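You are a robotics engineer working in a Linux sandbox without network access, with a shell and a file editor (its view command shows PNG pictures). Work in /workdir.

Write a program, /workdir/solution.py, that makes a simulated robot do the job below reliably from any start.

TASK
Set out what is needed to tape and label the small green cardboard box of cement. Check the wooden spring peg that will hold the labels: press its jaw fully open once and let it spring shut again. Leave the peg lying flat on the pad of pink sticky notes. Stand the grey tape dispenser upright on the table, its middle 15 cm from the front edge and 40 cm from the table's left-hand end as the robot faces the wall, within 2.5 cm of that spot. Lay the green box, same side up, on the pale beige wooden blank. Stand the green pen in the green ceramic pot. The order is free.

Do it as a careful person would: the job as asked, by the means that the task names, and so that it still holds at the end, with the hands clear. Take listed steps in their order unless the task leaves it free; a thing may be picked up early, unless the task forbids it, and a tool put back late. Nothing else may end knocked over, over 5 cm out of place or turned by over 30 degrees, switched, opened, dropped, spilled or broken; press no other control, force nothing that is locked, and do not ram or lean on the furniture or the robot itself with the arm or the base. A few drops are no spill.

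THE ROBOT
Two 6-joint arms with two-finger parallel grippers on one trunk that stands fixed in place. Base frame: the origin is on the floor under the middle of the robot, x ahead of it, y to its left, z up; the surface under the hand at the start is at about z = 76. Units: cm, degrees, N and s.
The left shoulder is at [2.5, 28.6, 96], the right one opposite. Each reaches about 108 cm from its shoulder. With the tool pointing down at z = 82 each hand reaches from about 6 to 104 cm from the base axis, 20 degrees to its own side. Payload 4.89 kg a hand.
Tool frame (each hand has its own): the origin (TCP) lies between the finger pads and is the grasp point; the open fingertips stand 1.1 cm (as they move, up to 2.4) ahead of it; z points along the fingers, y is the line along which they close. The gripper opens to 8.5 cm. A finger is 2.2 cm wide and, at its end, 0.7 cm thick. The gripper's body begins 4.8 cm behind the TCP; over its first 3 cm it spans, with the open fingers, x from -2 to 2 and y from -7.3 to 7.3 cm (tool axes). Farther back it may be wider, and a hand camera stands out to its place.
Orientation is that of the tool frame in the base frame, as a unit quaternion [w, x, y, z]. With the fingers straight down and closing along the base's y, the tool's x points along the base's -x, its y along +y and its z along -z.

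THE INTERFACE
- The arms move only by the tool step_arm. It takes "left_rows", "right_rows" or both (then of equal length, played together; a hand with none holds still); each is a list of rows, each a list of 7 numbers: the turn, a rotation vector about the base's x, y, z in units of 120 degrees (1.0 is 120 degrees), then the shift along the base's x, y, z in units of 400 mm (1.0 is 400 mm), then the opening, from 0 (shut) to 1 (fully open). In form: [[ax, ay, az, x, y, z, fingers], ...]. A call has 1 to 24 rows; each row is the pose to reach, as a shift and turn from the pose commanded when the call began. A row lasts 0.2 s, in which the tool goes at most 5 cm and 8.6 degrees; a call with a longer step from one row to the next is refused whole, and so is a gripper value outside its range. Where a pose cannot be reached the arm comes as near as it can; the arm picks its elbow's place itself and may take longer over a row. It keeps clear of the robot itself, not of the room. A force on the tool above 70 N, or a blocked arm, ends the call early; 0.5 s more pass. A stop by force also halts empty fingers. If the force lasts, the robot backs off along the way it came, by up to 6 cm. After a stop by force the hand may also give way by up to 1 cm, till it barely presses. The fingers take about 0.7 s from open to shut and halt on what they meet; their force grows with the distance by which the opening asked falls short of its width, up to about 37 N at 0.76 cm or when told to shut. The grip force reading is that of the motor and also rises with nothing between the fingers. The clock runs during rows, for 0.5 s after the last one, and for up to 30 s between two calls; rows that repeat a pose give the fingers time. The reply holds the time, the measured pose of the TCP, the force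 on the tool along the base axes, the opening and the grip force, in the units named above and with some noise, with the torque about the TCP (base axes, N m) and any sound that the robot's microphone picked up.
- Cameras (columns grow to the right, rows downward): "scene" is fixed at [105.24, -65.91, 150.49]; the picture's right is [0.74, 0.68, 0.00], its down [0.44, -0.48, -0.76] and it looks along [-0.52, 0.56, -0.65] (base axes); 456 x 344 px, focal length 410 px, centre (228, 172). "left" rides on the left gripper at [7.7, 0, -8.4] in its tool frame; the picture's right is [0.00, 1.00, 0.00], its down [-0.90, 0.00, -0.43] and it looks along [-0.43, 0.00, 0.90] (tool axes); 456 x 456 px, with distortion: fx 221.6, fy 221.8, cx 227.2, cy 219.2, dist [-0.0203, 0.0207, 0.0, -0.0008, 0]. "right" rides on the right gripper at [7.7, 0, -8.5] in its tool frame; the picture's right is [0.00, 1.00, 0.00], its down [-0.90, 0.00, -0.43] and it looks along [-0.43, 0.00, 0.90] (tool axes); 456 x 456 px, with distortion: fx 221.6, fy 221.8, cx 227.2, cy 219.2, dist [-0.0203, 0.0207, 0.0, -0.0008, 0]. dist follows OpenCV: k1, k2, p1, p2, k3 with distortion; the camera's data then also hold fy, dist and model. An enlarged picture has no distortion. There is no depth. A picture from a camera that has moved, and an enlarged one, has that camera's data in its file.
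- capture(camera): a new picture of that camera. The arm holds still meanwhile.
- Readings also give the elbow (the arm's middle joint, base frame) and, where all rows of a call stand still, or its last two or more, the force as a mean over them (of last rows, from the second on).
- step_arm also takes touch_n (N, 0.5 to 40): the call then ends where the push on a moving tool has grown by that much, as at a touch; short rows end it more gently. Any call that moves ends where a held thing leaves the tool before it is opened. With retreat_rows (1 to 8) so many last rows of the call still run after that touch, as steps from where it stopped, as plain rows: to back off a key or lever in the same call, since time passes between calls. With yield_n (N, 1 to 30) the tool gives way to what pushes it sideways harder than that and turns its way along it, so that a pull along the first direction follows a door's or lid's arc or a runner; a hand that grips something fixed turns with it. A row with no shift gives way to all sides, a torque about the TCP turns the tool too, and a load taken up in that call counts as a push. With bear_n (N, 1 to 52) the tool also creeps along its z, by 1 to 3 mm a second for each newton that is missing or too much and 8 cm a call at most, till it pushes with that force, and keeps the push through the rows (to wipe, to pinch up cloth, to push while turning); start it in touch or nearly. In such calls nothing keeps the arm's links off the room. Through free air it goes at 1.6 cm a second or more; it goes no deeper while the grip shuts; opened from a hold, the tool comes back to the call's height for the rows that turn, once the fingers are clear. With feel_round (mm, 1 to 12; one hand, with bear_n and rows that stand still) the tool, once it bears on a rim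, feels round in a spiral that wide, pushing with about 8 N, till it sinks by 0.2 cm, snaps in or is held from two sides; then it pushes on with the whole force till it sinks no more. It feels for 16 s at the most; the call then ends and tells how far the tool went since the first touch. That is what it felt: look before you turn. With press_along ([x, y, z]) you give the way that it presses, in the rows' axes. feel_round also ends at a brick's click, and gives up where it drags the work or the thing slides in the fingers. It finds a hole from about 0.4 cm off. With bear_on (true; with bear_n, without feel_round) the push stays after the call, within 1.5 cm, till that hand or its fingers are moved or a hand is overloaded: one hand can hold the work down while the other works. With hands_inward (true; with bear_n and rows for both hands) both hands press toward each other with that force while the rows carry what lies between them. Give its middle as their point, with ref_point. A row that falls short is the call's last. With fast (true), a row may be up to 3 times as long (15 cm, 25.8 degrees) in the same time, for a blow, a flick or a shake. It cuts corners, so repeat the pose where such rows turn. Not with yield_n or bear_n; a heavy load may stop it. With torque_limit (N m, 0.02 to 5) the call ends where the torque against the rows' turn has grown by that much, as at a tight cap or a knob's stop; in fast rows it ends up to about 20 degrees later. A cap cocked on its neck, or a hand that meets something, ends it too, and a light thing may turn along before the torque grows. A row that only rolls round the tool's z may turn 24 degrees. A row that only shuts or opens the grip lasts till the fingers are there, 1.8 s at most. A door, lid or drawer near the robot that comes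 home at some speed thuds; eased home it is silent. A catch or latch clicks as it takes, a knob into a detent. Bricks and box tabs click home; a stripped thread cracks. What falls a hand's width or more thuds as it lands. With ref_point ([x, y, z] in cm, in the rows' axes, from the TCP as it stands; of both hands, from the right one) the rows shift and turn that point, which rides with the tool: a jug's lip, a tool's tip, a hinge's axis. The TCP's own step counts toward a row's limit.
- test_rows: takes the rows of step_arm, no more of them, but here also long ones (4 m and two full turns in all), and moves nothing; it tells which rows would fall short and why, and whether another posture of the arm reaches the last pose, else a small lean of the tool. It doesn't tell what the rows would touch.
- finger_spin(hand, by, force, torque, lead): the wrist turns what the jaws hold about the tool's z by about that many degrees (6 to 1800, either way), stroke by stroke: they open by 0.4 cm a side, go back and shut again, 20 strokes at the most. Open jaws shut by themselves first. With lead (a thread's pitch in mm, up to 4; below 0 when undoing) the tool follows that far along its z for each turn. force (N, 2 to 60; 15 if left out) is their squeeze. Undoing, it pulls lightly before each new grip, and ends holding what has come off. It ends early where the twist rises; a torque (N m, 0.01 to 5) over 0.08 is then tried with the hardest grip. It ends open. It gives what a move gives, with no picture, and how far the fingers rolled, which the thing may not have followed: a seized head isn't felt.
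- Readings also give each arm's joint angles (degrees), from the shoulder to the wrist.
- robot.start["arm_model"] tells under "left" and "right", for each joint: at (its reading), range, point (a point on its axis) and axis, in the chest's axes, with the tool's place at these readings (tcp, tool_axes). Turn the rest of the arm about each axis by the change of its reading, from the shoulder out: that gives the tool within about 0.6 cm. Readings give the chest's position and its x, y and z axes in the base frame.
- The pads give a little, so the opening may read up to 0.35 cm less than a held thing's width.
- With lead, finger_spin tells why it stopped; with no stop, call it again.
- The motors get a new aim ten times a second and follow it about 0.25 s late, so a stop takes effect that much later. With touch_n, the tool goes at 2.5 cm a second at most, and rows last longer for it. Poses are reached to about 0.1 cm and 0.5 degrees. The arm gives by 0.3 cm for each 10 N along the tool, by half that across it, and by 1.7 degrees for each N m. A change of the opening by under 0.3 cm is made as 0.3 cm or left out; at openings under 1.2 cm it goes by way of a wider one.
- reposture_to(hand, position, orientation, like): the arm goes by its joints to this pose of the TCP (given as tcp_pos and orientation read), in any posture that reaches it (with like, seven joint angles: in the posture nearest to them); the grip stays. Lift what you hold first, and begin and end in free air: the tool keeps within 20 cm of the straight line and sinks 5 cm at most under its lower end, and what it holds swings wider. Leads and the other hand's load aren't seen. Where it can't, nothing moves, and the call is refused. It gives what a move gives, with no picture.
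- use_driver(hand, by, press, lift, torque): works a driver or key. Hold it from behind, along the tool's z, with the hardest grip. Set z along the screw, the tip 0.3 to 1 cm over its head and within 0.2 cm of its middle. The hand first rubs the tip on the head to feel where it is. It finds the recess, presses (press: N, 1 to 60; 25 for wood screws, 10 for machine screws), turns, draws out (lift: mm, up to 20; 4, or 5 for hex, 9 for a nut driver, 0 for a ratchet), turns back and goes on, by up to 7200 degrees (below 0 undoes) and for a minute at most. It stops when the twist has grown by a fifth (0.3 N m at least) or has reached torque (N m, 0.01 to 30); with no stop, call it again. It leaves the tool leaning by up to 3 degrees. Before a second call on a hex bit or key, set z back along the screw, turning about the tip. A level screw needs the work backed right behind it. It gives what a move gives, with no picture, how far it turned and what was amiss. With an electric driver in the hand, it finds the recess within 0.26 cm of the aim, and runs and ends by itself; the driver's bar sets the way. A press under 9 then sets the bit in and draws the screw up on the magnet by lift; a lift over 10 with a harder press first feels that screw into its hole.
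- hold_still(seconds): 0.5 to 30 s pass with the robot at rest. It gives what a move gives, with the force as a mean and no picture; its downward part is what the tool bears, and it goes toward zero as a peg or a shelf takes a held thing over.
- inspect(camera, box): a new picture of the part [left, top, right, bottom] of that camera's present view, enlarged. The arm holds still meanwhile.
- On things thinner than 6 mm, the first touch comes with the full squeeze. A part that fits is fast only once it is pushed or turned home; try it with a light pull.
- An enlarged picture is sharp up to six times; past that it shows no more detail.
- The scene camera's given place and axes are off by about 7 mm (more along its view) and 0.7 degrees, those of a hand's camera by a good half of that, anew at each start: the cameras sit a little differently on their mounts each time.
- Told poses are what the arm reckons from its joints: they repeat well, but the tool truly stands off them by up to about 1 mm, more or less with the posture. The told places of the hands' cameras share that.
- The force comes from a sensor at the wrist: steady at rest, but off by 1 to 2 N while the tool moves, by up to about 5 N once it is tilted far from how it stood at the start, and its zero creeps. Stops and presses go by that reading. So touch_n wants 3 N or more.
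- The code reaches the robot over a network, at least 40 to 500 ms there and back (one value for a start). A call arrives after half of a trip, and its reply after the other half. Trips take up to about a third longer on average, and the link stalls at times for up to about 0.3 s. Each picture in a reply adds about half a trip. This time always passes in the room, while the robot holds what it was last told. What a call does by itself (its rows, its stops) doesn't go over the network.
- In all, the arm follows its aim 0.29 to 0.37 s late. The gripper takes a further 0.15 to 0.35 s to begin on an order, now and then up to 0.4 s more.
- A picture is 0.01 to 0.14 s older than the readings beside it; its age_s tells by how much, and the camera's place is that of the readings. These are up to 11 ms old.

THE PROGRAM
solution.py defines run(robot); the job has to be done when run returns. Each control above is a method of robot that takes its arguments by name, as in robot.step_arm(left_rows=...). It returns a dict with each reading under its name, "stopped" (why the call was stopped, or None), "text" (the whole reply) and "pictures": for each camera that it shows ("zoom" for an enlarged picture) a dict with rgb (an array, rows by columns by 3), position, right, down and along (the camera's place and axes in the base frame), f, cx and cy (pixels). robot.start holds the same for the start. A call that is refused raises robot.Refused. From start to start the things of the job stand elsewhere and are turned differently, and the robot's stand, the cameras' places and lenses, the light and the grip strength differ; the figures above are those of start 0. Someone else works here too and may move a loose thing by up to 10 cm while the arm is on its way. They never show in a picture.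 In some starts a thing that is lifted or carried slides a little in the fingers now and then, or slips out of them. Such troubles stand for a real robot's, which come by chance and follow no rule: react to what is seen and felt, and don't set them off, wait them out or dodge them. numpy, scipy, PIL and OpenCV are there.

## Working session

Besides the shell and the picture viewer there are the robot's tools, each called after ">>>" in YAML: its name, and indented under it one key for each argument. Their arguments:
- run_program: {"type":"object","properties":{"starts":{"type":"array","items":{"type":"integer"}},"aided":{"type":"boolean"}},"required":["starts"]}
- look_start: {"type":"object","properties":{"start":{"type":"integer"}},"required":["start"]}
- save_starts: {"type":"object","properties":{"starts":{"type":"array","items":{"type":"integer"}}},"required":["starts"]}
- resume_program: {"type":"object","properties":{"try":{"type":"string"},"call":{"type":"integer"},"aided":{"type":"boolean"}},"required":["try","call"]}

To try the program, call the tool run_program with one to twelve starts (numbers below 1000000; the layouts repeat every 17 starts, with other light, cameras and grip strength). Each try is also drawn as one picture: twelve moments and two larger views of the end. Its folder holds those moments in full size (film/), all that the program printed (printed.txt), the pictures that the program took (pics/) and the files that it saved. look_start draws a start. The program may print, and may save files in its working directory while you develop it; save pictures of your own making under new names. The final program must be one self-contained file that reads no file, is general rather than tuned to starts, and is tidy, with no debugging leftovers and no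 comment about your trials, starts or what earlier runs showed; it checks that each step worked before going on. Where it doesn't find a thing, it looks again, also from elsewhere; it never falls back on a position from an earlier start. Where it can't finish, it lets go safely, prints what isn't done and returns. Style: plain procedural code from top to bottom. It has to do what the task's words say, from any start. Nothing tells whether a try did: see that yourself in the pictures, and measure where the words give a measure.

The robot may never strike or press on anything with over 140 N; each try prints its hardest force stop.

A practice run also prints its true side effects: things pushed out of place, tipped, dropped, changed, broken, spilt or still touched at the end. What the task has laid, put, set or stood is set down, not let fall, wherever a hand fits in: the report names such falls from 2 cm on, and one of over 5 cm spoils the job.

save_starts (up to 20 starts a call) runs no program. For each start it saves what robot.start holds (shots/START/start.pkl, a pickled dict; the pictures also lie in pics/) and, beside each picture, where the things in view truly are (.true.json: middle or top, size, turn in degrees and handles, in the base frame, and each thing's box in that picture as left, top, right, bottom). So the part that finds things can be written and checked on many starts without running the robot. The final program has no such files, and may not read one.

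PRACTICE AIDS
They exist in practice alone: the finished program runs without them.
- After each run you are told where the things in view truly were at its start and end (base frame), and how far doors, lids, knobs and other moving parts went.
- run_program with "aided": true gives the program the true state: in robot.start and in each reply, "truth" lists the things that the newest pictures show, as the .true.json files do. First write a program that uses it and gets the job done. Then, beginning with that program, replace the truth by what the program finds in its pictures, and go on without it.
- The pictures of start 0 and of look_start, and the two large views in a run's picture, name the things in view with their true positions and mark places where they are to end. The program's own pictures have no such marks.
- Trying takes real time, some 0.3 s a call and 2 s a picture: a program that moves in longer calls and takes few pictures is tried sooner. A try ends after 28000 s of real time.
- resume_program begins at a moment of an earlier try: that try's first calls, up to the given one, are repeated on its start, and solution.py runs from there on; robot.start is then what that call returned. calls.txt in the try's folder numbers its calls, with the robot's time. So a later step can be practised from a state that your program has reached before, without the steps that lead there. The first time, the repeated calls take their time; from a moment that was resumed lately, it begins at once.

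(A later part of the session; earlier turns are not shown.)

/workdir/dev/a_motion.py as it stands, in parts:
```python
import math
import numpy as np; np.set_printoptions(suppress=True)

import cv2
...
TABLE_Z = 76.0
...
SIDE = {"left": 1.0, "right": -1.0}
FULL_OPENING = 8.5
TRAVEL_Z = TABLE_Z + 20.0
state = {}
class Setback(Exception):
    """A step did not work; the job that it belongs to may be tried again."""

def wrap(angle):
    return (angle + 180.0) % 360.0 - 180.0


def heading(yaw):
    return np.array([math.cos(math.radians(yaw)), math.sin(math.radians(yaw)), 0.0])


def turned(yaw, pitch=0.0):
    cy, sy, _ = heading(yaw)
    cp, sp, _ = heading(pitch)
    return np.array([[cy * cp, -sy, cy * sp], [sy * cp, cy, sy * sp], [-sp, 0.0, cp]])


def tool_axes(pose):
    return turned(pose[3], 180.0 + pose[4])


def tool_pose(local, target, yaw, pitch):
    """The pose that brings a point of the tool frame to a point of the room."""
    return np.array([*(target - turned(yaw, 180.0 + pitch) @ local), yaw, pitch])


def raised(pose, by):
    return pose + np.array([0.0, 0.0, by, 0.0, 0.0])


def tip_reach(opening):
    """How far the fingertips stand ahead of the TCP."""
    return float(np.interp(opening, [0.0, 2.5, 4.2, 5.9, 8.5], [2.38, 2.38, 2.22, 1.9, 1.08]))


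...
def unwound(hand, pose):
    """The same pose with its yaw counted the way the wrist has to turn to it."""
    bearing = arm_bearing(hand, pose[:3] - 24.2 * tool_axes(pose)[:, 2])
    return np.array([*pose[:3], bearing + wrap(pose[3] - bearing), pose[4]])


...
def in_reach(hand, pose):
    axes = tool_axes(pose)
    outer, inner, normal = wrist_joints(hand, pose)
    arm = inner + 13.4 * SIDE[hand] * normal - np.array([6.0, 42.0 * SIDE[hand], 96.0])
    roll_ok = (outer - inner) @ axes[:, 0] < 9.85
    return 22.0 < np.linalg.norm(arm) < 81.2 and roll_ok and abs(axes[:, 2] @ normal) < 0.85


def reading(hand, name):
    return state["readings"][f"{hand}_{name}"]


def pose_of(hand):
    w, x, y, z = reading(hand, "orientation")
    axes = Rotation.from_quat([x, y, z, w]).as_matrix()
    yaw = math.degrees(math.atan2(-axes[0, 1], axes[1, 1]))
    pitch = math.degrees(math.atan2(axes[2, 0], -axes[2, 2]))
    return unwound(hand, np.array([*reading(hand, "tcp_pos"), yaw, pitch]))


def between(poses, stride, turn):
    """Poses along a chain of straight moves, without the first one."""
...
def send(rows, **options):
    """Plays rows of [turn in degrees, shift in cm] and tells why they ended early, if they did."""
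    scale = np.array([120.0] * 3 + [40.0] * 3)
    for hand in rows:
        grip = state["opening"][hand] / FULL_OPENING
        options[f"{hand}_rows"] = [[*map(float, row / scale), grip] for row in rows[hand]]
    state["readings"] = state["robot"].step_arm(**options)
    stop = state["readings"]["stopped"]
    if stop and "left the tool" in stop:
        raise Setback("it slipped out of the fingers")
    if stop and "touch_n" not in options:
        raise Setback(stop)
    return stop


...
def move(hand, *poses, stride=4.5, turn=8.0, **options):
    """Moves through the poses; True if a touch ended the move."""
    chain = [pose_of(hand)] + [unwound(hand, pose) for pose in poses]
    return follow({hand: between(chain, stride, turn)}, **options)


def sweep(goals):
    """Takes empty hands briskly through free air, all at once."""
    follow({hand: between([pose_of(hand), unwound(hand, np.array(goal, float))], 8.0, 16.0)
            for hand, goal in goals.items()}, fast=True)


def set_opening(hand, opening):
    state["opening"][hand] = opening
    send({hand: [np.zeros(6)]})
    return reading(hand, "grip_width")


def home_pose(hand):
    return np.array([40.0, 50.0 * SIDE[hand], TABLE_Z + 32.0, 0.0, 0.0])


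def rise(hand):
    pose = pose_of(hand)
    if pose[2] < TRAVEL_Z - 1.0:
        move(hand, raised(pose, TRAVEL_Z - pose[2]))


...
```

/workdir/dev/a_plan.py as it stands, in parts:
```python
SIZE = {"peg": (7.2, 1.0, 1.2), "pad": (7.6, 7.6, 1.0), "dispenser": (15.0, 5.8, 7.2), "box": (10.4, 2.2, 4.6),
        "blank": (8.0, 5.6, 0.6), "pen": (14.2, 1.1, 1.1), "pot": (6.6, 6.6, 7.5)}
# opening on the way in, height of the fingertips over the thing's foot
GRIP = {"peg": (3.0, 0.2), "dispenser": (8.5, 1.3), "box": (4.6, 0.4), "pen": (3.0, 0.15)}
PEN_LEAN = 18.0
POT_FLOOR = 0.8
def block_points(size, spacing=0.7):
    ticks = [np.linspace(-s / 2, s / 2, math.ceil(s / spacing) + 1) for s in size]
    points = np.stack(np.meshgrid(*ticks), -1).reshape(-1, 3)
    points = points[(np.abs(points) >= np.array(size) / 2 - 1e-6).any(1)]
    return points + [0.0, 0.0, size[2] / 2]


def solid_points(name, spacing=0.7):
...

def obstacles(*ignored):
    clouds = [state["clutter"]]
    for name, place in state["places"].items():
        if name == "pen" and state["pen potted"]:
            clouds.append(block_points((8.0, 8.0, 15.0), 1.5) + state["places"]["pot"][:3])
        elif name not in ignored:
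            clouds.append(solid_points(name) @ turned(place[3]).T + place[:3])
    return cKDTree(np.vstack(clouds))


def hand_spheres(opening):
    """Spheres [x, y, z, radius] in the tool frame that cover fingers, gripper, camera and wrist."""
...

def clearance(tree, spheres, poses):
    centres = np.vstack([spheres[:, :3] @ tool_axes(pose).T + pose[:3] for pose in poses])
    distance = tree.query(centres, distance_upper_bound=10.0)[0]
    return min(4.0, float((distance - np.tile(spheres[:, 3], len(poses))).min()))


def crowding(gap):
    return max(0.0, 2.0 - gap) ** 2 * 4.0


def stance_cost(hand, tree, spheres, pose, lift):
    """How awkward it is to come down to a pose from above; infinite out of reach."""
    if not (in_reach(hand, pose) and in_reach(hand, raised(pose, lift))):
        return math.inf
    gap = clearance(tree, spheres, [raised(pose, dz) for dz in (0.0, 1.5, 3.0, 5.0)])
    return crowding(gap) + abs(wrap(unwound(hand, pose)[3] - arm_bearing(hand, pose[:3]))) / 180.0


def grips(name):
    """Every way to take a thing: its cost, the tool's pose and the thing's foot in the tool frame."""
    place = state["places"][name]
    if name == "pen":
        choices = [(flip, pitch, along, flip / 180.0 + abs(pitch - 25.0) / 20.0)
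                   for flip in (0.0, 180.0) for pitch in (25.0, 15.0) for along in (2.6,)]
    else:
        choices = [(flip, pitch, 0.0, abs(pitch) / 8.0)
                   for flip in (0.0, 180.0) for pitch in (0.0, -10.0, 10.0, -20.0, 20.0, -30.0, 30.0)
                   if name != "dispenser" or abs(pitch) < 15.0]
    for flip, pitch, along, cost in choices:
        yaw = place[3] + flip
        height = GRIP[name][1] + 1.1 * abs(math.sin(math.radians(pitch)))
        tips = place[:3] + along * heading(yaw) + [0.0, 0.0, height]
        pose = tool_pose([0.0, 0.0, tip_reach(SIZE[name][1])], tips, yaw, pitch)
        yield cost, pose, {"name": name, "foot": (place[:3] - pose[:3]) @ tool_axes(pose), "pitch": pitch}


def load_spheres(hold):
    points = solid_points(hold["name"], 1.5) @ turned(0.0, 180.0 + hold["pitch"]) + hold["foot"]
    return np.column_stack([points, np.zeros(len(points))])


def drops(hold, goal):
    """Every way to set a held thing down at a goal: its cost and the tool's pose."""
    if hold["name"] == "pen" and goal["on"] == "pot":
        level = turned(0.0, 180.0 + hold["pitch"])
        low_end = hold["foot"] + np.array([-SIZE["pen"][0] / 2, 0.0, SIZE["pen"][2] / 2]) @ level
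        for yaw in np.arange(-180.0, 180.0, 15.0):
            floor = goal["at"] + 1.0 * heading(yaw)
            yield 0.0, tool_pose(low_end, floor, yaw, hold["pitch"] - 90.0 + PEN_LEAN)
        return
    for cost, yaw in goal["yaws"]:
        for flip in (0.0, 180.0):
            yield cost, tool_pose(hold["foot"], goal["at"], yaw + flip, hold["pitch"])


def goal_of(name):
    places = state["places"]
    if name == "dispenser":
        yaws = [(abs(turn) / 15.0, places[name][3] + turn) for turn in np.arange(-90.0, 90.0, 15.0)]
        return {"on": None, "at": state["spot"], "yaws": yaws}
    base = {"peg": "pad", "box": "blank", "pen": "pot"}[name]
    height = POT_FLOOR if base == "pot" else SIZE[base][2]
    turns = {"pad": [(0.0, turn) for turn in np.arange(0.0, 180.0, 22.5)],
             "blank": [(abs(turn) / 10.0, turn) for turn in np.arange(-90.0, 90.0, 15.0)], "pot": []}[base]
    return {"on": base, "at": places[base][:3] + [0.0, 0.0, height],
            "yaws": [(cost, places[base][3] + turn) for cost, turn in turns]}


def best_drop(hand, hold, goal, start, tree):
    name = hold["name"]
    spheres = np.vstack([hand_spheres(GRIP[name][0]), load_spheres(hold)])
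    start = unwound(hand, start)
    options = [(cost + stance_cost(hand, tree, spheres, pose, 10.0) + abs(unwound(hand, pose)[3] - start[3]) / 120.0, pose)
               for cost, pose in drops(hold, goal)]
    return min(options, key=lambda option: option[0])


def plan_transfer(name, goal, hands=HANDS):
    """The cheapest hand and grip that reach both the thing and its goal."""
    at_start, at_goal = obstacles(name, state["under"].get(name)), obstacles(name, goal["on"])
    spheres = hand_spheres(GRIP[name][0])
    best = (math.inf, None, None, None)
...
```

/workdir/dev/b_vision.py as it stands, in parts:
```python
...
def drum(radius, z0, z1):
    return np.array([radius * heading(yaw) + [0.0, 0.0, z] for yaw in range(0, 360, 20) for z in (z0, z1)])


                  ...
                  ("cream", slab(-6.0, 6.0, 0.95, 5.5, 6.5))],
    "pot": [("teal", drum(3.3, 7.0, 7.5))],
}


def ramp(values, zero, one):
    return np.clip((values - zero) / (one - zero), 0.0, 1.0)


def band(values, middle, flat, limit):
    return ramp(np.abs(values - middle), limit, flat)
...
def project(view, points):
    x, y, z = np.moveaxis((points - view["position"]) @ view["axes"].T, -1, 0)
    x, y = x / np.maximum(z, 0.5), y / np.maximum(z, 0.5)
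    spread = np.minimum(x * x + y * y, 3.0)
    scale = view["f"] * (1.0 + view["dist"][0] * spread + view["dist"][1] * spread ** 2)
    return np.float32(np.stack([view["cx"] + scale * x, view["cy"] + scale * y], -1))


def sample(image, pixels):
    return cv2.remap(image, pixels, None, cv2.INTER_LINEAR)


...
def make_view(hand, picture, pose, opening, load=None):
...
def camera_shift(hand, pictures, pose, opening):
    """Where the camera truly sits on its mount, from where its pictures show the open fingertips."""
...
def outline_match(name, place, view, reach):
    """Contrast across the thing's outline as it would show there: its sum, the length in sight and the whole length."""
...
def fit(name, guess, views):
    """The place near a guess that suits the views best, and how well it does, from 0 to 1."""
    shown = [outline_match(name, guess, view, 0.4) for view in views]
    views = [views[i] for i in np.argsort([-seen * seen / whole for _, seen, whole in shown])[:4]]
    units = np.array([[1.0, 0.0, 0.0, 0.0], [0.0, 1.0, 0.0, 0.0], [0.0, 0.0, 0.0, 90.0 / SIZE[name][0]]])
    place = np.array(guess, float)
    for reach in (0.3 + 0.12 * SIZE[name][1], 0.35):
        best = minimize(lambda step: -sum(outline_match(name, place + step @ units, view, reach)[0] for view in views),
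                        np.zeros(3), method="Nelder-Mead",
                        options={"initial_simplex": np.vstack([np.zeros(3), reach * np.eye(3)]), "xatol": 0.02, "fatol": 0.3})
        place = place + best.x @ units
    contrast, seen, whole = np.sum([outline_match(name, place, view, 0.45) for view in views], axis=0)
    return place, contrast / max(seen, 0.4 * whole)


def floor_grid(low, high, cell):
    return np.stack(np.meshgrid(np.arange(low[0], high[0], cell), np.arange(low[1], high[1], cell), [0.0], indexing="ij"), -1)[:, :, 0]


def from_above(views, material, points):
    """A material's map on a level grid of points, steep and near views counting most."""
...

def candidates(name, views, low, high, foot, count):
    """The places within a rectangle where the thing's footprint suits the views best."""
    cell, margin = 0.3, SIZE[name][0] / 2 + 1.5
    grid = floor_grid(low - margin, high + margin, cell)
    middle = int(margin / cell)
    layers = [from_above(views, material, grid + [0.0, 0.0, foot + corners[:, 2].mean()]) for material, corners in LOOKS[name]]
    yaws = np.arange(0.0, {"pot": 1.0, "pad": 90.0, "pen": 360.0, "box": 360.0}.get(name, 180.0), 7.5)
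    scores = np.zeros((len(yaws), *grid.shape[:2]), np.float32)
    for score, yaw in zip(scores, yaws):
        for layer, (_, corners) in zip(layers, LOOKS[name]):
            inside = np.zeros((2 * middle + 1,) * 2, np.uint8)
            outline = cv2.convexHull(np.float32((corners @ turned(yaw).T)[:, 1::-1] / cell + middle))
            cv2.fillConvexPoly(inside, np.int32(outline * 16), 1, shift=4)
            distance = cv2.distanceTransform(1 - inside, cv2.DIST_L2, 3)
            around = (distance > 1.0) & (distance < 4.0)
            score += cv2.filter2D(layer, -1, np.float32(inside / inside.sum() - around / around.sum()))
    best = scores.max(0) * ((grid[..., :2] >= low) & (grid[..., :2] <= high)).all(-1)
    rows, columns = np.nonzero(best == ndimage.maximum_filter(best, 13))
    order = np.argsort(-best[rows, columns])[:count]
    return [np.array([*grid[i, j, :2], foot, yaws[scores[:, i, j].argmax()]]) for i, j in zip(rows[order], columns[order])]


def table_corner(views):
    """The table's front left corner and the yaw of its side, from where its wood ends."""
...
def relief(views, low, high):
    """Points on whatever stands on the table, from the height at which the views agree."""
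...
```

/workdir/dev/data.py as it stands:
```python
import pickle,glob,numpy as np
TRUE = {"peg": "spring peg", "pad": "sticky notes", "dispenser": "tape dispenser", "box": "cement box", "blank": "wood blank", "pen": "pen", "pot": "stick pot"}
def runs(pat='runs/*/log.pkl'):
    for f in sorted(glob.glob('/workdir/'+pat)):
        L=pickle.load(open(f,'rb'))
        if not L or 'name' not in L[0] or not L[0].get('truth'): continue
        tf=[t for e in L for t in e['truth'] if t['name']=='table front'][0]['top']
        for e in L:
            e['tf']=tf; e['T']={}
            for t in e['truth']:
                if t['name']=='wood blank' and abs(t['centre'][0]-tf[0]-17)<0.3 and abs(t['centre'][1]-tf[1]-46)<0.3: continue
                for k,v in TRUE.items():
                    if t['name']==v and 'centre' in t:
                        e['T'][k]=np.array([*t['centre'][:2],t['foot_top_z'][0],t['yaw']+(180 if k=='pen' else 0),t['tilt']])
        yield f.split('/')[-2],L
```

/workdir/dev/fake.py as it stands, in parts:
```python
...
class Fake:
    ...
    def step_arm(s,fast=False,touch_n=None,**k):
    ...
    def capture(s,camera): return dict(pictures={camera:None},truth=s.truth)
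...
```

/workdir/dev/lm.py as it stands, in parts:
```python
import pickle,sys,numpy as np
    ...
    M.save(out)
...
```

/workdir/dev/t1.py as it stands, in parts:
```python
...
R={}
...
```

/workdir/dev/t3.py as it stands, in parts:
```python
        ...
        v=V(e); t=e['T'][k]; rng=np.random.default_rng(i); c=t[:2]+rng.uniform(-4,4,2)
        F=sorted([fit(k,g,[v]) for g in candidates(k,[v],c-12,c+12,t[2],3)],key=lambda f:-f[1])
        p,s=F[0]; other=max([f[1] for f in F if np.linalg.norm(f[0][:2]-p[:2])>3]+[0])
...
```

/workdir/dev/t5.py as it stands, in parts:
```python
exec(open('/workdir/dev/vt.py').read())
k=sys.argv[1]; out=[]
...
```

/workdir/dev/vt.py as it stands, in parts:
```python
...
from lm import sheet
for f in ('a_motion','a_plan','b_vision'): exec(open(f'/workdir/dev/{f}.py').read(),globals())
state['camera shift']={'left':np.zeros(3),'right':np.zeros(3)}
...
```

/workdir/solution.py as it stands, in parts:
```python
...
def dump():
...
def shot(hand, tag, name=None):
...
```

View /workdir/out/a.png

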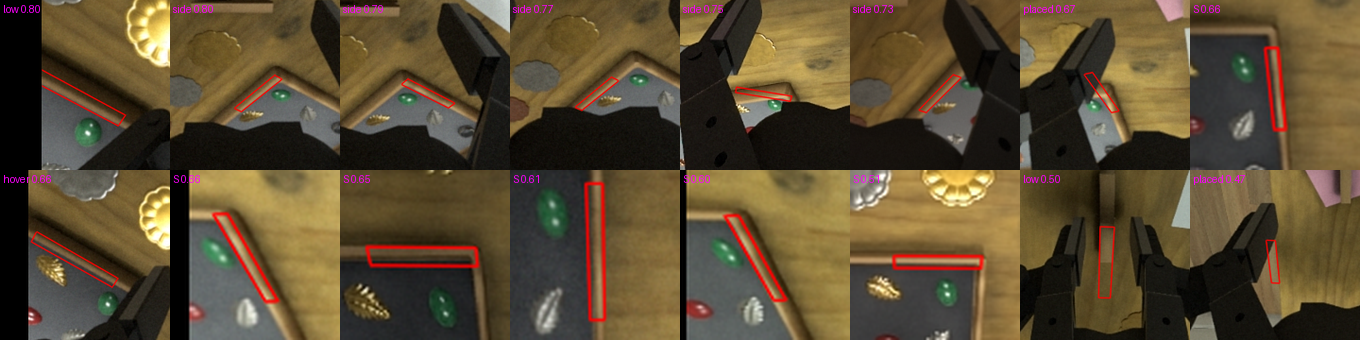

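```bash
cd /workdir; python - <<'E'
s=open('dev/a_motion.py').read()
s=s.replace("import numpy as np; np.set_printoptions(suppress=True)\n","")
s=s.replace('''    state["readings"] = state["robot"].step_arm(**options)
    stop = state["readings"]["stopped"]
    if stop and "left the tool" in stop:
        raise Setback("it slipped out of the fingers")
''','''    try:
        state["readings"] = state["robot"].step_arm(**options)
    except state["robot"].Refused as refusal:
        raise Setback(f"a move was refused: {refusal}")
    stop = state["readings"]["stopped"]
    if stop and "left the tool" in stop:
        raise Slip("it slipped out of the fingers")
''')
s=s.replace('''def wrap(angle):''','''class Slip(Setback):
    """The held thing has left the fingers."""


def wrap(angle):''')
s=s.replace('''grip = state["opening"][hand] / FULL_OPENING''','''grip = min(1.0, state["opening"][hand] / FULL_OPENING)''')
i=s.index("def rise(hand):")
s=s[:i]+'''def aloft(hand, pose):
    """A pose at travelling height over another, drawn in toward home as far as the arm's reach asks."""
    high = raised(pose, max(0.0, TRAVEL_Z - pose[2]))
    inward = (home_pose(hand) - high) * [1.0, 1.0, 0.0, 0.0, 1.0]
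    return next((high + share * inward for share in np.arange(0.0, 1.0, 0.05) if in_reach(hand, high + share * inward)),
                high + inward)


def rise(hand):
    pose = pose_of(hand)
    if pose[2] < TRAVEL_Z - 1.0:
        lift = max([0.0] + [dz for dz in np.linspace(0.0, TRAVEL_Z - pose[2], 10) if in_reach(hand, raised(pose, dz))])
        move(hand, raised(pose, lift), aloft(hand, pose))


def park(hand):
    if np.linalg.norm(pose_of(hand)[:3] - home_pose(hand)[:3]) > 3.0:
        rise(hand)
        state["opening"][hand] = FULL_OPENING
        sweep({hand: home_pose(hand)})


def travel(hand, pose):
    """Brings the empty, open hand to a pose by way of free air, the other hand out of the way."""
    park("right" if hand == "left" else "left")
    state["busy hand"] = hand
    shift = unwound(hand, pose) - pose_of(hand)
    if np.linalg.norm(shift[:2]) > 3.0 or np.abs(shift[3:]).max() > 20.0:
        rise(hand)
        state["opening"][hand] = FULL_OPENING
        sweep({hand: aloft(hand, pose)})
    if np.abs(unwound(hand, pose) - pose_of(hand)).max() > 0.3:
        move(hand, pose)
    if reading(hand, "grip_width") < FULL_OPENING - 0.3:
        set_opening(hand, FULL_OPENING)
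'''
open('dev/b_motion.py','w').write(s)

s=open('dev/a_plan.py').read()
s=s.replace('''# opening on the way in, height of the fingertips over the thing's foot
GRIP = {"peg": (3.0, 0.2), "dispenser": (8.5, 1.3), "box": (4.6, 0.4), "pen": (3.0, 0.15)}
''','''# opening on the way in, height of the fingertips over the thing's foot, opening asked in the grip
GRIP = {"peg": (3.0, 0.2, 0.0), "dispenser": (8.5, 1.3, 0.0), "box": (4.6, 0.4, 2.05), "pen": (3.0, 0.15, 0.0)}
BASE = {"peg": "pad", "dispenser": None, "box": "blank", "pen": "pot"}
''')
s=s.replace('''def obstacles(*ignored):
    clouds = [state["clutter"]]
    for name, place in state["places"].items():
        if name == "pen" and state["pen potted"]:
            clouds.append(block_points((8.0, 8.0, 15.0), 1.5) + state["places"]["pot"][:3])
        elif name not in ignored:
            clouds.append(solid_points(name) @ turned(place[3]).T + place[:3])
    return cKDTree(np.vstack(clouds))
''','''def offset_on(place, points):
    """Where points of the room lie in the frame of a place."""
    return (points - place[:3]) @ turned(place[3])


def lies_on(name, place):
    """The flat thing under the middle of a place, if there is one."""
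    for base in ("pad", "blank"):
        if name in BASE and base in state["places"]:
            if (np.abs(offset_on(state["places"][base], place[:3]))[:2] < np.array(SIZE[base][:2]) / 2).all():
                return base
    return None


def on_table(points, margin):
    offset = offset_on(state["corner"], points)
    return (offset[..., 0] > margin) & (offset[..., 1] < -margin)


def obstacles(*ignored):
    clouds = [state["clutter"]]
    for name, place in state["places"].items():
        if name not in ignored:
            clouds.append(solid_points(name) @ turned(place[3]).T + place[:3])
        if name == "pot" and "pen" in state["done"]:
            clouds.append(block_points((9.0, 9.0, 6.0), 1.5) + place[:3] + [0.0, 0.0, SIZE["pot"][2]])
    return cKDTree(np.vstack(clouds))
''')
s=s.replace('''def clearance(tree, spheres, poses):
    centres = np.vstack([spheres[:, :3] @ tool_axes(pose).T + pose[:3] for pose in poses])
    distance = tree.query(centres, distance_upper_bound=10.0)[0]
    return min(4.0, float((distance - np.tile(spheres[:, 3], len(poses))).min()))
''','''def clearances(tree, spheres, poses):
    centres = np.array([spheres[:, :3] @ tool_axes(pose).T + pose[:3] for pose in poses])
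    return np.minimum(2.0, (tree.query(centres, distance_upper_bound=8.0)[0] - spheres[:, 3]).min(1))
''')
s=s.replace('''def crowding(gap):
    return max(0.0, 2.0 - gap) ** 2 * 4.0


''','')
s=s.replace('''    gap = clearance(tree, spheres, [raised(pose, dz) for dz in (0.0, 1.5, 3.0, 5.0)])
    return crowding(gap) + abs''','''    gap = clearances(tree, spheres, [raised(pose, dz) for dz in (0.0, 1.5, 3.0, 5.0)]).min()
    return 4.0 * (2.0 - gap) ** 2 + abs''')
i=s.index("def grips(name):"); j=s.index("def load_spheres")
s=s[:i]+'''def grips(name):
    """Every way to take a thing: its cost, the tool's pose and how the thing then sits in the tool frame."""
    place = state["places"][name]
    if name == "pen":
        choices = [(flip, pitch, 2.6, flip / 60.0 + abs(pitch - 25.0) / 20.0) for flip in (0.0, 180.0) for pitch in (25.0, 15.0)]
    else:
        pitches = (0.0, -10.0, 10.0) if name == "dispenser" else (0.0, -10.0, 10.0, -20.0, 20.0, -30.0, 30.0)
        choices = [(flip, pitch, along, abs(pitch) / 8.0 + 1.5 * abs(along))
                   for flip in (0.0, 180.0) for pitch in pitches for along in ((0.0, -1.5, 1.5) if name == "box" else (0.0,))]
    for flip, pitch, along, cost in choices:
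        yaw = place[3] + flip
        height = GRIP[name][1] + 1.1 * abs(math.sin(math.radians(pitch)))
        tips = place[:3] + along * heading(yaw) + [0.0, 0.0, height]
        pose = tool_pose([0.0, 0.0, tip_reach(SIZE[name][1])], tips, yaw, pitch)
        yield cost, pose, {"name": name, "foot": (place[:3] - pose[:3]) @ tool_axes(pose), "pitch": pitch}


def nearest(options, pose):
    """The option whose pose is most like the given one."""
    return min(options, key=lambda option: np.abs(wrap(option[1] - pose)).sum())


'''+s[j:]
i=s.index("def drops(hold, goal):")
s=s[:i]+'''def drops(hold, goal):
    """Every way to set a held thing down at a goal: its cost and the tool's pose."""
    level = turned(0.0, 180.0 + hold["pitch"])
    low_end = hold["foot"] + np.array([-SIZE["pen"][0] / 2, 0.0, SIZE["pen"][2] / 2]) @ level
    for cost, spot, yaw in goal["spots"]:
        for turn in (yaw, yaw + 180.0):
            if goal["on"] == "pot":
                yield cost, tool_pose(low_end, spot + heading(turn), turn, hold["pitch"] - 90.0 + PEN_LEAN)
            else:
                yield cost, tool_pose(hold["foot"], spot, turn, hold["pitch"])


def dispenser_spot():
    return state["corner"][:3] + turned(state["corner"][3]) @ [15.0, -40.0, 0.0]


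def goal_of(name):
    """What a thing is to end on, and the spots and yaws that will do, each with its cost."""
    base, turns = BASE[name], np.arange(-90.0, 90.0, 15.0)
    if base is None:
        shifts = [(0.0, np.zeros(3))] + [(3.0, 1.2 * heading(yaw)) for yaw in (0.0, 90.0, 180.0, 270.0)]
        return {"on": None, "spots": [(cost + abs(turn) / 15.0, dispenser_spot() + shift, state["places"][name][3] + turn)
                                      for cost, shift in shifts for turn in turns]}
    place = state["places"][base]
    top = place[:3] + [0.0, 0.0, POT_FLOOR if base == "pot" else SIZE[base][2]]
    return {"on": base, "spots": [(abs(turn) / 10.0 if base == "blank" else 0.0, top, place[3] + turn) for turn in turns]}


def halfway_goal(name):
    """Spots between the arms where one hand can leave a thing for the other."""
    spots = floor_grid((35.0, -12.0), (70.0, 13.0), 6.0).reshape(-1, 3) + [0.0, 0.0, TABLE_Z]
    return {"on": None, "spots": [(abs(spot[1]) / 6.0, spot, state["places"][name][3]) for spot in spots[on_table(spots, 10.0)]]}


def best_drop(hand, hold, goal, start, tree):
    spheres = np.vstack([hand_spheres(GRIP[hold["name"]][0]), load_spheres(hold)])
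    best = (math.inf, None)
    for cost, pose in sorted(drops(hold, goal), key=lambda option: option[0]):
        cost += abs(unwound(hand, pose)[3] - unwound(hand, start)[3]) / 120.0
        if cost < best[0]:
            best = min(best, (cost + stance_cost(hand, tree, spheres, pose, 10.0), pose), key=lambda option: option[0])
    return best


def plan_transfer(name, goal, ignored=()):
    """The cheapest hand and grip that reach both the thing and its goal."""
    at_start = obstacles(name, lies_on(name, state["places"][name]), *ignored)
    at_goal = obstacles(name, goal["on"], *ignored)
    spheres = hand_spheres(GRIP[name][0])
    options = [(cost + stance_cost(hand, at_start, spheres, pose, 10.0) + 0.7 * (hand != state["busy hand"]), hand, pose, hold)
               for cost, pose, hold in grips(name) for hand in HANDS]
    best = (math.inf, None, None)
    for cost, hand, pose, hold in sorted(options, key=lambda option: option[0]):
        if cost < best[0]:
            best = min(best, (cost + best_drop(hand, hold, goal, pose, at_goal)[0], hand, pose), key=lambda option: option[0])
    return best


def plan_carry(hand, hold, start, end):
    """Waypoints that take a load from one pose to another, no higher than the things between ask."""
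    tree = obstacles(hold["name"])
    spheres = np.vstack([hand_spheres(SIZE[hold["name"]][1]), load_spheres(hold)])
    start, end = unwound(hand, start), unwound(hand, end)
    across = np.array([start[1] - end[1], end[0] - start[0], 0.0, 0.0, 0.0])
    across /= max(np.linalg.norm(across), 1e-6)
    routes = [(lift + abs(detour) / 8.0 + abs(along - 0.5) / 2 + abs(spun - along) / 2, lift, detour, along, spun)
              for lift in (0.0, 1.0, 2.0, 3.0, 4.5, 6.0, 8.0, 11.0, 14.0) for detour in (0.0, 5.0, -5.0, 10.0, -10.0, 16.0, -16.0)
              for along in (0.5, 0.0, 1.0) for spun in (0.5, 0.0, 1.0)]
    best = (math.inf, None)
    for cost, lift, detour, along, spun in sorted(routes):
        if cost >= best[0]:
            break
        z = max(start[2], end[2]) + lift
        first, last = raised(start, z - start[2]), raised(end, z - end[2])
        chain = [first, first + (last - first) * [along, along, 0.0, spun, spun] + detour * across, last]
        path = np.array([first] + between(chain, 1.5, 8.0))
        if (on_table(chain[1][:3], 5.0) or detour == 0.0) and all(in_reach(hand, pose) for pose in path[::2]):
            gaps = clearances(tree, spheres, path)
            steps = np.arange(len(path))
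            wanted = np.minimum(1.5, np.minimum(max(gaps[0], 0.3) + 0.4 * steps, max(gaps[-1], 0.3) + 0.4 * steps[::-1]))
            best = min(best, (cost + 12.0 * max(0.0, (wanted - gaps).max()), chain), key=lambda option: option[0])
    if best[1] is None:
        raise Setback("there is no way to carry it")
    return best[1]
'''
open('dev/b_plan.py','w').write(s)

s=open('dev/b_vision.py').read()
s=s.replace("return place, contrast / max(seen, 0.4 * whole)","return place, contrast / max(seen, 0.75 * whole)")
open('dev/b_vision.py','w').write(s)
s=open('dev/vt.py').read().replace("('a_motion','a_plan','b_vision')","('b_motion','b_plan','b_vision')")
open('dev/vt.py','w').write(s)
E
cat > dev/b_job.py <<'E'


def photograph(hand):
    return state["robot"].capture(camera=hand)["pictures"][hand]


def glance(hand):
    load = load_spheres(state["held"])[:, :3] if state["held"] else None
    return make_view(hand, photograph(hand), pose_of(hand), reading(hand, "grip_width"), load)


def locate(name, views, low, high):
    """Finds a thing within a rectangle of the table and notes its place; False if it isn't seen there."""
    best_place, best_score = None, LIKENESS[name]
    for guess in candidates(name, views, low, high, 4):
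        base = lies_on(name, guess)
        place, score = fit(name, guess + [0.0, 0.0, SIZE[base][2] if base else 0.0, 0.0], views)
        if name == "peg":
            beyond = np.outer([-1.0, 1.0], np.linspace(4.3, 6.0, 6))[..., None] * heading(place[3])
            score -= from_above(views, "pale", place[:3] + beyond + [0.0, 0.0, 1.0]).mean(1).max() / 2
        if score > best_score:
            best_place, best_score = place, score
    if best_place is not None:
        state["places"][name] = best_place
    return best_place is not None


def locate_near(name, view):
    middle = state["places"][name][:2]
    return locate(name, [view], middle - 12.0, middle + 12.0)


def is_at(name, place, view):
    """Whether a view shows the thing at a place; None if that place is mostly hidden."""
    contrast, seen, whole = outline_match(name, place, view, 0.45)
    if seen < 0.6 * whole:
        return None
    found, score = fit(name, place, [view])
    return score > 0.3 and not has_moved(place, found)


def has_moved(before, after):
    return np.linalg.norm(after[:2] - before[:2]) > 1.5 or abs(wrap(2 * (after[3] - before[3]))) > 24.0


def look(hand, name):
    """Looks for a thing near its last place, and notes any other of the job's things that is seen to have moved."""
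    view = glance(hand)
    for other, place in list(state["places"].items()):
        in_use = other in state["done"] or other in [BASE[thing] for thing in state["done"]]
        if other != name and not in_use and not state["held"] and is_at(other, place, view) is False:
            locate_near(other, view)
    if not locate_near(name, view):
        del state["places"][name]
        raise Setback(f"the {name} is not where it was")
    return view


def survey():
    """Looks the table over from many places with both hands, and from others each time."""
    shift = 5.0 * heading(120.0 * state["surveys"]) * (state["surveys"] > 0) - [3.0 * (state["surveys"] > 0), 0.0, 0.0]
    state["surveys"] += 1
    shots = {hand: [] for hand in HANDS}
    for hand in HANDS:
        rise(hand)
        state["opening"][hand] = FULL_OPENING
    for x, y, yaw, pitch in STATIONS:
        sweep({hand: [x + shift[0], y + shift[1] + 28.0 * SIDE[hand], TABLE_Z + 32.0, yaw * SIDE[hand], pitch] for hand in HANDS})
        for hand in HANDS:
            shots[hand].append((photograph(hand), pose_of(hand), reading(hand, "grip_width")))
    views = []
    for hand in HANDS:
        if state["surveys"] == 1:
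            state["camera shift"][hand] = camera_shift(hand, [shot[0] for shot in shots[hand]], *shots[hand][-1][1:])
        views += [make_view(hand, *shot) for shot in shots[hand]]
    state["corner"] = table_corner(views)
    low, high = np.array([state["corner"][0] + 1.0, -70.0]), state["corner"][:2] + [66.0, -1.0]
    for name in ("pad", "blank", "pot", "peg", "dispenser", "box", "pen"):
        if name not in state["done"] and name not in [BASE[thing] for thing in state["done"]]:
            state["places"].pop(name, None)
            locate(name, views, low, high)
    state["clutter"] = clutter_points(views, low, high + [8.0, 0.0])


def need(*names):
    """Makes sure that the places of these things are known."""
    for attempt in range(3):
        missing = [name for name in names if name and name not in state["places"]]
        if state["corner"] is not None and not missing:
            return
        if attempt < 2:
            survey()
    raise Setback(f"the {' and the '.join(missing)} could not be found")


def hover_over(name, pose):
    """The pose straight above a grasp from which the thing is looked at."""
    return raised(pose, state["places"][name][2] + SIZE[name][2] + 7.0 - pose[2])


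def tail_first(place, view):
    """The peg's place with its yaw toward the jaw: the gap between its tails shows dark from the side."""
    side = 0.5 * np.sign(offset_on(place, view["position"])[1])
    patches = np.array([[(end * x, side, z) for x in np.linspace(0.5, 1.7, 9) for z in (0.4, 0.55, 0.7)] for end in (-1, 1)])
    _, blue, light = sample(view["tones"], project(view, patches @ turned(place[3]).T + place[:3])).mean(1).T
    return place + [0.0, 0.0, 0.0, 180.0 * np.argmin(light - blue)]


def press(hand, place, yaw):
    """Presses the peg's upper tail down to its stop and lets it up; tells what the fingers felt."""
    tail = place[:3] - 3.4 * heading(place[3]) + [0.0, 0.0, SIZE["peg"][2]]
    touch = tool_pose([0.0, 0.0, tip_reach(0.0)], tail, yaw, 0.0)
    set_opening(hand, 0.0)
    move(hand, raised(touch, 5.0), raised(touch, 2.0), stride=2.0)
    move(hand, raised(touch, 0.8), stride=0.5, touch_n=5.0)
    rest, sunk, felt = reading(hand, "contact_force")[2], -0.8, "no stop"
    for count, depth in enumerate((1.3, 0.7, 0.35, 0.3, 0.3)):
        send({hand: [np.array([0.0, 0.0, 0.0, 0.0, 0.0, -depth * share]) for share in (0.33, 0.67, 1.0, 1.0, 1.0)]})
        force, before, sunk = reading(hand, "contact_force")[2] - rest, sunk, touch[2] - pose_of(hand)[2]
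        trace("press", round(sunk, 2), round(force, 1))
        if count == 0 and force < 2.0:
            felt = "nothing"
            break
        if force > 13.0 and (sunk - before < 0.15 or count == 0):
            felt = "open" if 0.6 < sunk < 1.15 else "rigid"
            break
    move(hand, raised(touch, 0.8), stride=0.4)
    move(hand, raised(touch, 5.0))
    return felt


def test_peg():
    rigid_end = None
    for _ in range(6):
        place = state["places"]["peg"]
        tree = obstacles("peg", lies_on("peg", place))
        poses = [tool_pose([0.0, 0.0, tip_reach(0.0)], place[:3] + [0.0, 0.0, 0.4], place[3] + turn, 0.0) for turn in (90.0, -90.0)]
        cost, hand, pose = min(((stance_cost(hand, tree, hand_spheres(0.0), pose, 10.0) + 1.5 * (hand == "left"), hand, pose)
                                for hand in HANDS for pose in poses), key=lambda option: option[0])
        if cost == math.inf:
            raise Setback("the peg is out of reach")
        travel(hand, hover_over("peg", pose) - [*(4.0 * heading(pose[3])), 0.0, 0.0])
        view = look(hand, "peg")
        if has_moved(place, state["places"]["peg"]):
            rigid_end = None
            continue
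        place = tail_first(state["places"]["peg"], view)
        if rigid_end is not None and abs(wrap(place[3] - rigid_end)) < 90.0:
            place[3] += 180.0
        felt = press(hand, place, pose[3] + wrap(2 * (place[3] + 90.0 - pose[3])) / 2)
        if felt == "open":
            state["peg tested"] = True
            return
        rigid_end = place[3] if felt == "rigid" else None
    raise Setback("its jaw did not open")


def take(name):
    """Grips a thing; returns the hand and whether that hand can bring it all the way."""
    doubted = None
    for _ in range(6):
        before = state["places"][name]
        _, hand, pose = plan_transfer(name, goal_of(name))
        direct = hand is not None
        if not direct:
            _, hand, pose = plan_transfer(name, halfway_goal(name))
        if hand is None:
            raise Setback("it is out of reach")
        trace("plan", name, hand, round(_, 1), pose.round(1))
        travel(hand, hover_over(name, pose))
        look(hand, name)
        place = state["places"][name]
        if has_moved(before, place):
            continue
        _, pose, hold = nearest(grips(name), pose)
        state["opening"][hand] = GRIP[name][0]
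        move(hand, hover_over(name, pose), hover_over(name, pose), raised(pose, min(SIZE[name][2], 5.0) + 0.5), stride=2.5)
        if (doubted is not None and not has_moved(doubted, place)) or is_at(name, place, glance(hand)) is not False:
            break
        doubted = place
        move(hand, hover_over(name, pose))
    else:
        raise Setback("it does not stay in one place")
    if move(hand, pose, stride=0.5, touch_n=5.0) and pose_of(hand)[2] > pose[2] + 0.4:
        raise Setback("the fingers met something on the way down")
    width = set_opening(hand, GRIP[name][2])
    trace("grip", width, reading(hand, "gripper_force"))
    if abs(width - SIZE[name][1] + 0.1) > 0.5:
        raise Setback(f"the fingers closed to {width:.1f} cm")
    state["held"] = hold
    return hand, direct


def way_in(goal, end):
    """The shift from where a thing is let go back to where its last, straight approach begins."""
    if goal["on"] == "pot":
        return 8.5 * np.array([*(-math.tan(math.radians(PEN_LEAN)) * heading(end[3])[:2]), 1.0, 0.0, 0.0])
    return np.array([0.0, 0.0, 2.0, 0.0, 0.0])


def carry(hand, end, lift=0.0):
    chain = plan_carry(hand, state["held"], raised(pose_of(hand), lift), end)
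    trace("carry", [c.round().astype(int).tolist() for c in chain])
    move(hand, *chain, stride=3.0)


def choose_drop(hand, goal):
    cost, end = best_drop(hand, state["held"], goal, pose_of(hand), obstacles(state["held"]["name"], goal["on"]))
    if end is None:
        raise Setback("its goal is out of reach")
    return end


def bring_to_base(hand, name):
    """Carries the held thing to where its base can be seen, till that is seen to stay put; returns the pose to let go at."""
    base, lift = BASE[name], 2.0
    for _ in range(4):
        before, goal = state["places"][base], goal_of(name)
        end = choose_drop(hand, goal)
        lookout = end + way_in(goal, end)
        if base == "blank":
            spheres = np.vstack([hand_spheres(SIZE[name][1]), load_spheres(state["held"])])
            sides = [lookout + [*(5.0 * heading(end[3] + turn)), 0.0, 0.0] for turn in (90.0, -90.0)]
            lookout = min((raised(pose, dz) for pose in sides for dz in (0.0, 2.0)), key=lambda pose: pose[2] / 2
                          + stance_cost(hand, obstacles(name), spheres, pose, 2.0) + np.linalg.norm(pose[:2] - pose_of(hand)[:2]) / 10.0)
        carry(hand, lookout, lift)
        look(hand, base)
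        lift = 0.0
        if not has_moved(before * [1, 1, 1, base == "blank"], state["places"][base] * [1, 1, 1, base == "blank"]):
            return nearest(drops(state["held"], goal_of(name)), end)[1]
    raise Setback(f"the {base} does not stay in one place")


def set_down(hand, goal, end, lift):
    name, lead = state["held"]["name"], way_in(goal, end)
    carry(hand, end + lead, lift)
    step = lead / lead[2]
    move(hand, end + (lead if goal["on"] == "pot" else 1.3 * step), stride=2.5)
    touched = move(hand, end - 1.3 * step, stride=0.35, touch_n=4.0)
    trace("set down", touched, (pose_of(hand) - end)[:3].round(2))
    if pose_of(hand)[2] > end[2] + (2.5 if goal["on"] == "pot" else 1.4):
        move(hand, end + lead + step, stride=2.5)
        raise Setback("it met something on the way down")
    state["places"][name] = held_place(hand)
    state["held"] = None
    set_opening(hand, GRIP[name][0])
    pose = pose_of(hand)
    if goal["on"] == "pot":
        back = pose + [*(-5.0 * tool_axes(pose)[:, 2]), 0.0, 0.0]
        move(hand, back, raised(back, 6.0), stride=2.5)
    else:
        move(hand, raised(pose, SIZE[name][2] + 5.0), stride=2.5)


def held_place(hand):
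    """The place on the table under the held thing."""
    pose = pose_of(hand)
    x, y, _ = pose[:3] + tool_axes(pose) @ state["held"]["foot"]
    return np.array([x, y, TABLE_Z, pose[3]])


def transfer(name):
    hand, direct = take(name)
    if direct and BASE[name]:
        end = bring_to_base(hand, name)
        set_down(hand, goal_of(name), end, 0.0)
    else:
        goal = goal_of(name) if direct else halfway_goal(name)
        set_down(hand, goal, choose_drop(hand, goal), 2.0)


def view_from_above(point):
    """Looks down on a point of the room with whichever hand gets there most easily."""
    options = []
    for hand in HANDS:
        here = pose_of(hand)
        for yaw in here[3] + np.arange(0.0, 360.0, 45.0):
            for pitch in (0.0, here[4], -20.0, 20.0):
                pose = tool_pose([0.0, 0.0, 9.0], point, yaw, np.clip(pitch, -20.0, 20.0))
                cost = stance_cost(hand, obstacles(), hand_spheres(FULL_OPENING), pose, 1.0)
                options.append((cost + np.abs(unwound(hand, pose) - here).sum() / 30.0 + 3.0 * (hand != state["busy hand"]), hand, pose))
    cost, hand, pose = min(options, key=lambda option: option[0])
    if cost == math.inf:
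        raise Setback("its place is out of reach")
    travel(hand, pose)
    return hand


def pen_in_pot(view):
    """Whether the pen's green barrel rises out of the pot, leaning whichever way."""
    lines = [state["places"]["pot"][:3] + [0.0, 0.0, POT_FLOOR] - foot * heading(yaw)
             + np.outer(np.linspace(8.0, 12.5, 12), turned(yaw, lean)[:, 2])
             for yaw in np.arange(0.0, 360.0, 4.0) for foot, lean in ((2.5, 36.0), (1.8, 32.0), (1.0, 27.0), (0.0, 20.0))]
    return sample(view["maps"]["green"], project(view, np.array(lines))).mean(1).max() > 0.5


def is_in_place(name):
    """Looks whether a thing is where the task wants it."""
    if name == "pen":
        hand = view_from_above(state["places"]["pot"][:3] + [0.0, 0.0, 12.0])
        if pen_in_pot(look(hand, "pot")):
            state["places"].pop("pen", None)
            return True
        state["places"].pop("pen", None)
        return False
    view = look(view_from_above(state["places"][name][:3] + [0.0, 0.0, SIZE[name][2]]), name)
    place, base = state["places"][name], BASE[name]
    if base is None:
        return np.linalg.norm(place[:2] - dispenser_spot()[:2]) < 1.8
    if is_at(base, state["places"][base], view) is False and not locate_near(base, view):
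        del state["places"][base]
        return False
    return (np.abs(offset_on(state["places"][base], place[:3])[:2]) < 1.5).all()


def recover(trouble):
    """Frees the busy hand and lifts it clear, putting back what it still holds."""
    hand, hold = state["busy hand"], state["held"]
    if hold and not isinstance(trouble, Slip):
        place = state["places"][hold["name"]]
        goal = {"on": lies_on(hold["name"], place), "spots": [(0.0, place[:3], place[3])]}
        try:
            set_down(hand, goal, choose_drop(hand, goal), 1.0)
        except Slip:
            pass
        except Setback:
            move(hand, raised(pose_of(hand), TABLE_Z + 1.0 - pose_of(hand)[2]), stride=0.5, touch_n=4.0)
    if state["held"]:
        state["places"][hold["name"]] = held_place(hand)
        state["held"] = None
    set_opening(hand, max(reading(hand, "grip_width") + 1.0, GRIP[hold["name"]][0] if hold else 0.0))
    rise(hand)


def next_job(pending):
    """The first job that no other thing still to be moved stands in the way of."""
    for name in pending:
        if len(pending) == 1 or any(thing and thing not in state["places"] for thing in (name, BASE[name])):
            return name
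        if plan_transfer(name, goal_of(name))[0] <= plan_transfer(name, goal_of(name), pending)[0] + 4.0:
            return name
    return pending[0]


def do_job(name):
    need(name, BASE[name])
    if name == "peg" and not state["peg tested"]:
        test_peg()
    transfer(name)
    if is_in_place(name):
        state["done"].append(name)


def check_again(name):
    state["done"].remove(name)
    if is_in_place(name):
        state["done"].append(name)


def attempt(step, name):
    try:
        step(name)
    except Setback as trouble:
        print(f"{name}: {trouble}")
        try:
            recover(trouble)
        except Setback as further:
            print(f"{name}: {further}")


def run(robot):
    state.update({"robot": robot, "readings": robot.start, "opening": dict.fromkeys(HANDS, FULL_OPENING),
                  "camera shift": {}, "surveys": 0, "corner": None, "places": {}, "clutter": np.zeros((1, 3)),
                  "busy hand": "right", "held": None, "peg tested": False, "done": []})
    tries = dict.fromkeys(BASE, 0)
    attempt(need, "peg")
    for _ in range(3):
        while pending := [name for name in BASE if name not in state["done"] and tries[name] < 6]:
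            name = next_job(pending)
            tries[name] += 1
            attempt(do_job, name)
        finished = list(state["done"])
        for name in finished[-2::-1]:
            attempt(check_again, name)
        if len(state["done"]) == len(finished):
            break
    for hand in HANDS:
        attempt(park, hand)
    for name in BASE:
        if name not in state["done"]:
            print(f"Not done: the {name} is not in its place.")
    if not state["peg tested"]:
        print("Not done: the peg's jaw has not been pressed open.")
E
python - <<'E'
s=open('/workdir/dev/b_vision.py').read()
s=s.replace('''    "pot": [("teal", drum(3.3, 7.0, 7.5))],
}
''','''    "pot": [("teal", drum(3.3, 7.0, 7.5))],
}
# the least outline contrast at which a thing counts as seen
LIKENESS = {"peg": 0.5, "pad": 0.4, "blank": 0.33, "pen": 0.4, "box": 0.25, "dispenser": 0.35, "pot": 0.33}
# where the hands look from: x, y of the point between them, yaw and pitch
STATIONS = [(40.0, 16.0, 0.0, 0.0), (58.0, 16.0, 0.0, 0.0), (76.0, 14.0, 0.0, -10.0), (76.0, -14.0, 0.0, -10.0),
            (74.0, -14.0, 170.0, 15.0), (76.0, 0.0, 170.0, 15.0), (74.0, 14.0, 170.0, 15.0),
            (58.0, -14.0, 0.0, 0.0), (40.0, -14.0, 0.0, 0.0)]
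''')
s=s.replace("def candidates(name, views, low, high, foot, count):","def candidates(name, views, low, high, count):")
s=s.replace("grid + [0.0, 0.0, foot + corners[:, 2].mean()]","grid + [0.0, 0.0, TABLE_Z + corners[:, 2].mean()]")
s=s.replace("np.array([*grid[i, j, :2], foot, yaws","np.array([*grid[i, j, :2], TABLE_Z, yaws")
s+='''

def clutter_points(views, low, high):
    """Points that fill whatever stands on the table besides the job's own things."""
    grid, heights = relief(views, low, high)
    for name, place in state["places"].items():
        inside = (np.abs(offset_on(place, grid)[..., :2]) < np.array(SIZE[name][:2]) / 2 + 1.3).all(-1)
        heights[inside & (heights < SIZE[name][2] + 2.5)] = 0.0
    grid, heights = grid[heights > 0.0], heights[heights > 0.0]
    columns = [np.column_stack([grid[heights > depth, :2], TABLE_Z + heights[heights > depth] - depth]) for depth in range(21)]
    return np.vstack([np.zeros((1, 3))] + columns)
'''
open('/workdir/dev/b_vision.py','w').write(s)
E
cat > dev/b_log.py <<'E'


import pickle, sys, traceback
LOG = []
def trace(*a):
    print(round(state["readings"]["clock"]), *a)
def photograph(hand):
    r = state["robot"].capture(camera=hand)
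    stack = [f.name for f in traceback.extract_stack()]
    tag = "survey" if "survey" in stack else "check" if "is_in_place" in stack else "held" if state["held"] else "side" if "test_peg" in stack else "hover" if "look" in stack else "low"
    f = sys._getframe(2)
    LOG.append(dict(tag=tag, name=f.f_locals.get("name"), hand=hand, pic=r["pictures"][hand], truth=r.get("truth", []), pose=pose_of(hand),
                    opening=reading(hand, "grip_width"), clock=state["readings"]["clock"], held=state["held"], places=dict(state["places"])))
    return r["pictures"][hand]
_run = run
def run(robot):
    np.set_printoptions(suppress=True)
    try:
        _run(robot)
    finally:
        pickle.dump(LOG, open("log.pkl", "wb"))
E
cat > dev/build.sh <<'E'
cd /workdir; cat dev/b_motion.py dev/b_plan.py dev/b_vision.py dev/b_job.py dev/b_log.py > solution.py; python -m py_compile solution.py
E
sh dev/build.sh; sed -i 's/,76.0,\([34]\))/,\1)/; s/,t\[2\],3)/,3)/' dev/t1.py dev/t3.py dev/t5.py; python - <<'E'
exec(open('/workdir/dev/vt.py').read())
for x,y,yaw,p in STATIONS:
    for sx,sy in[(0,0),(-5.5,4.3),(-5.5,-4.3),(2,0)]:
        for h in HANDS:
            P=np.array([x+sx,y+sy+28*SIDE[h],108,yaw*SIDE[h],p])
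            if not in_reach(h,P): print('no',h,P,sx,sy)
    print([unwound(h,np.array([x,y+28*SIDE[h],108,yaw*SIDE[h],p]))[3].round() for h in HANDS],end=' ')
E
```

```text
[np.float64(0.0), np.float64(-0.0)] [np.float64(0.0), np.float64(-0.0)] [np.float64(-0.0), np.float64(0.0)] [np.float64(0.0), np.float64(0.0)] no left [ 74.  14. 108. 170.  15.] 0 0
no left [ 68.5  18.3 108.  170.   15. ] -5.5 4.3
no left [ 68.5   9.7 108.  170.   15. ] -5.5 -4.3
no left [ 76.  14. 108. 170.  15.] 2 0
[np.float64(-190.0), np.float64(-170.0)] no right [  70.5  -23.7  108.  -170.    15. ] -5.5 4.3
no left [ 70.5  23.7 108.  170.   15. ] -5.5 -4.3
[np.float64(170.0), np.float64(-170.0)] no right [  74.  -14.  108. -170.   15.] 0 0
no right [  68.5   -9.7  108.  -170.    15. ] -5.5 4.3
no right [  68.5  -18.3  108.  -170.    15. ] -5.5 -4.3
no right [  76.  -14.  108. -170.   15.] 2 0
[np.float64(170.0), np.float64(190.0)] [np.float64(-0.0), np.float64(0.0)] [np.float64(0.0), np.float64(0.0)] 
```

```bash
cd /workdir; sed -i 's/(74.0, -14.0, 170.0, 15.0), (76.0, 0.0, 170.0, 15.0), (74.0, 14.0, 170.0, 15.0),/(74.0, -14.0, -140.0, 15.0), (77.0, 0.0, -140.0, 15.0), (74.0, 14.0, -140.0, 15.0),/' dev/b_vision.py; python - <<'E'
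exec(open('/workdir/dev/vt.py').read())
for x,y,yaw,p in STATIONS:
    for sx,sy in[(0,0),(-5.5,4.3),(-5.5,-4.3),(2,0)]:
        for h in HANDS:
            P=np.array([x+sx,y+sy+28*SIDE[h],108,yaw*SIDE[h],p])
            if not in_reach(h,P): print('no',h,P,sx,sy)
    print([int(unwound(h,np.array([x,y+28*SIDE[h],108,yaw*SIDE[h],p]))[3]) for h in HANDS],end=' ')
E
python - <<'E'
s=open('/workdir/dev/b_vision.py').read()
s=s.replace('''STATIONS = [(40.0, 16.0, 0.0, 0.0), (58.0, 16.0, 0.0, 0.0), (76.0, 14.0, 0.0, -10.0), (76.0, -14.0, 0.0, -10.0),
            (74.0, -14.0, -140.0, 15.0), (77.0, 0.0, -140.0, 15.0), (74.0, 14.0, -140.0, 15.0),
            (58.0, -14.0, 0.0, 0.0), (40.0, -14.0, 0.0, 0.0)]''','''STATIONS = [(58.0, -14.0, 0.0, 0.0), (40.0, -14.0, 0.0, 0.0), (40.0, 16.0, 0.0, 0.0), (58.0, 16.0, 0.0, 0.0),
            (76.0, 14.0, 0.0, -10.0), (76.0, -14.0, 0.0, -10.0),
            (74.0, -14.0, -140.0, 15.0), (77.0, 0.0, -140.0, 15.0), (74.0, 14.0, -140.0, 15.0)]''')
open('/workdir/dev/b_vision.py','w').write(s)
E
sh dev/build.sh; python -m pyflakes solution.py 2>/dev/null | head
```

```text
[0, 0] [0, 0] [0, 0] [0, 0] [-140, 139] [-140, 140] [-140, 140] [0, 0] [0, 0] 
```

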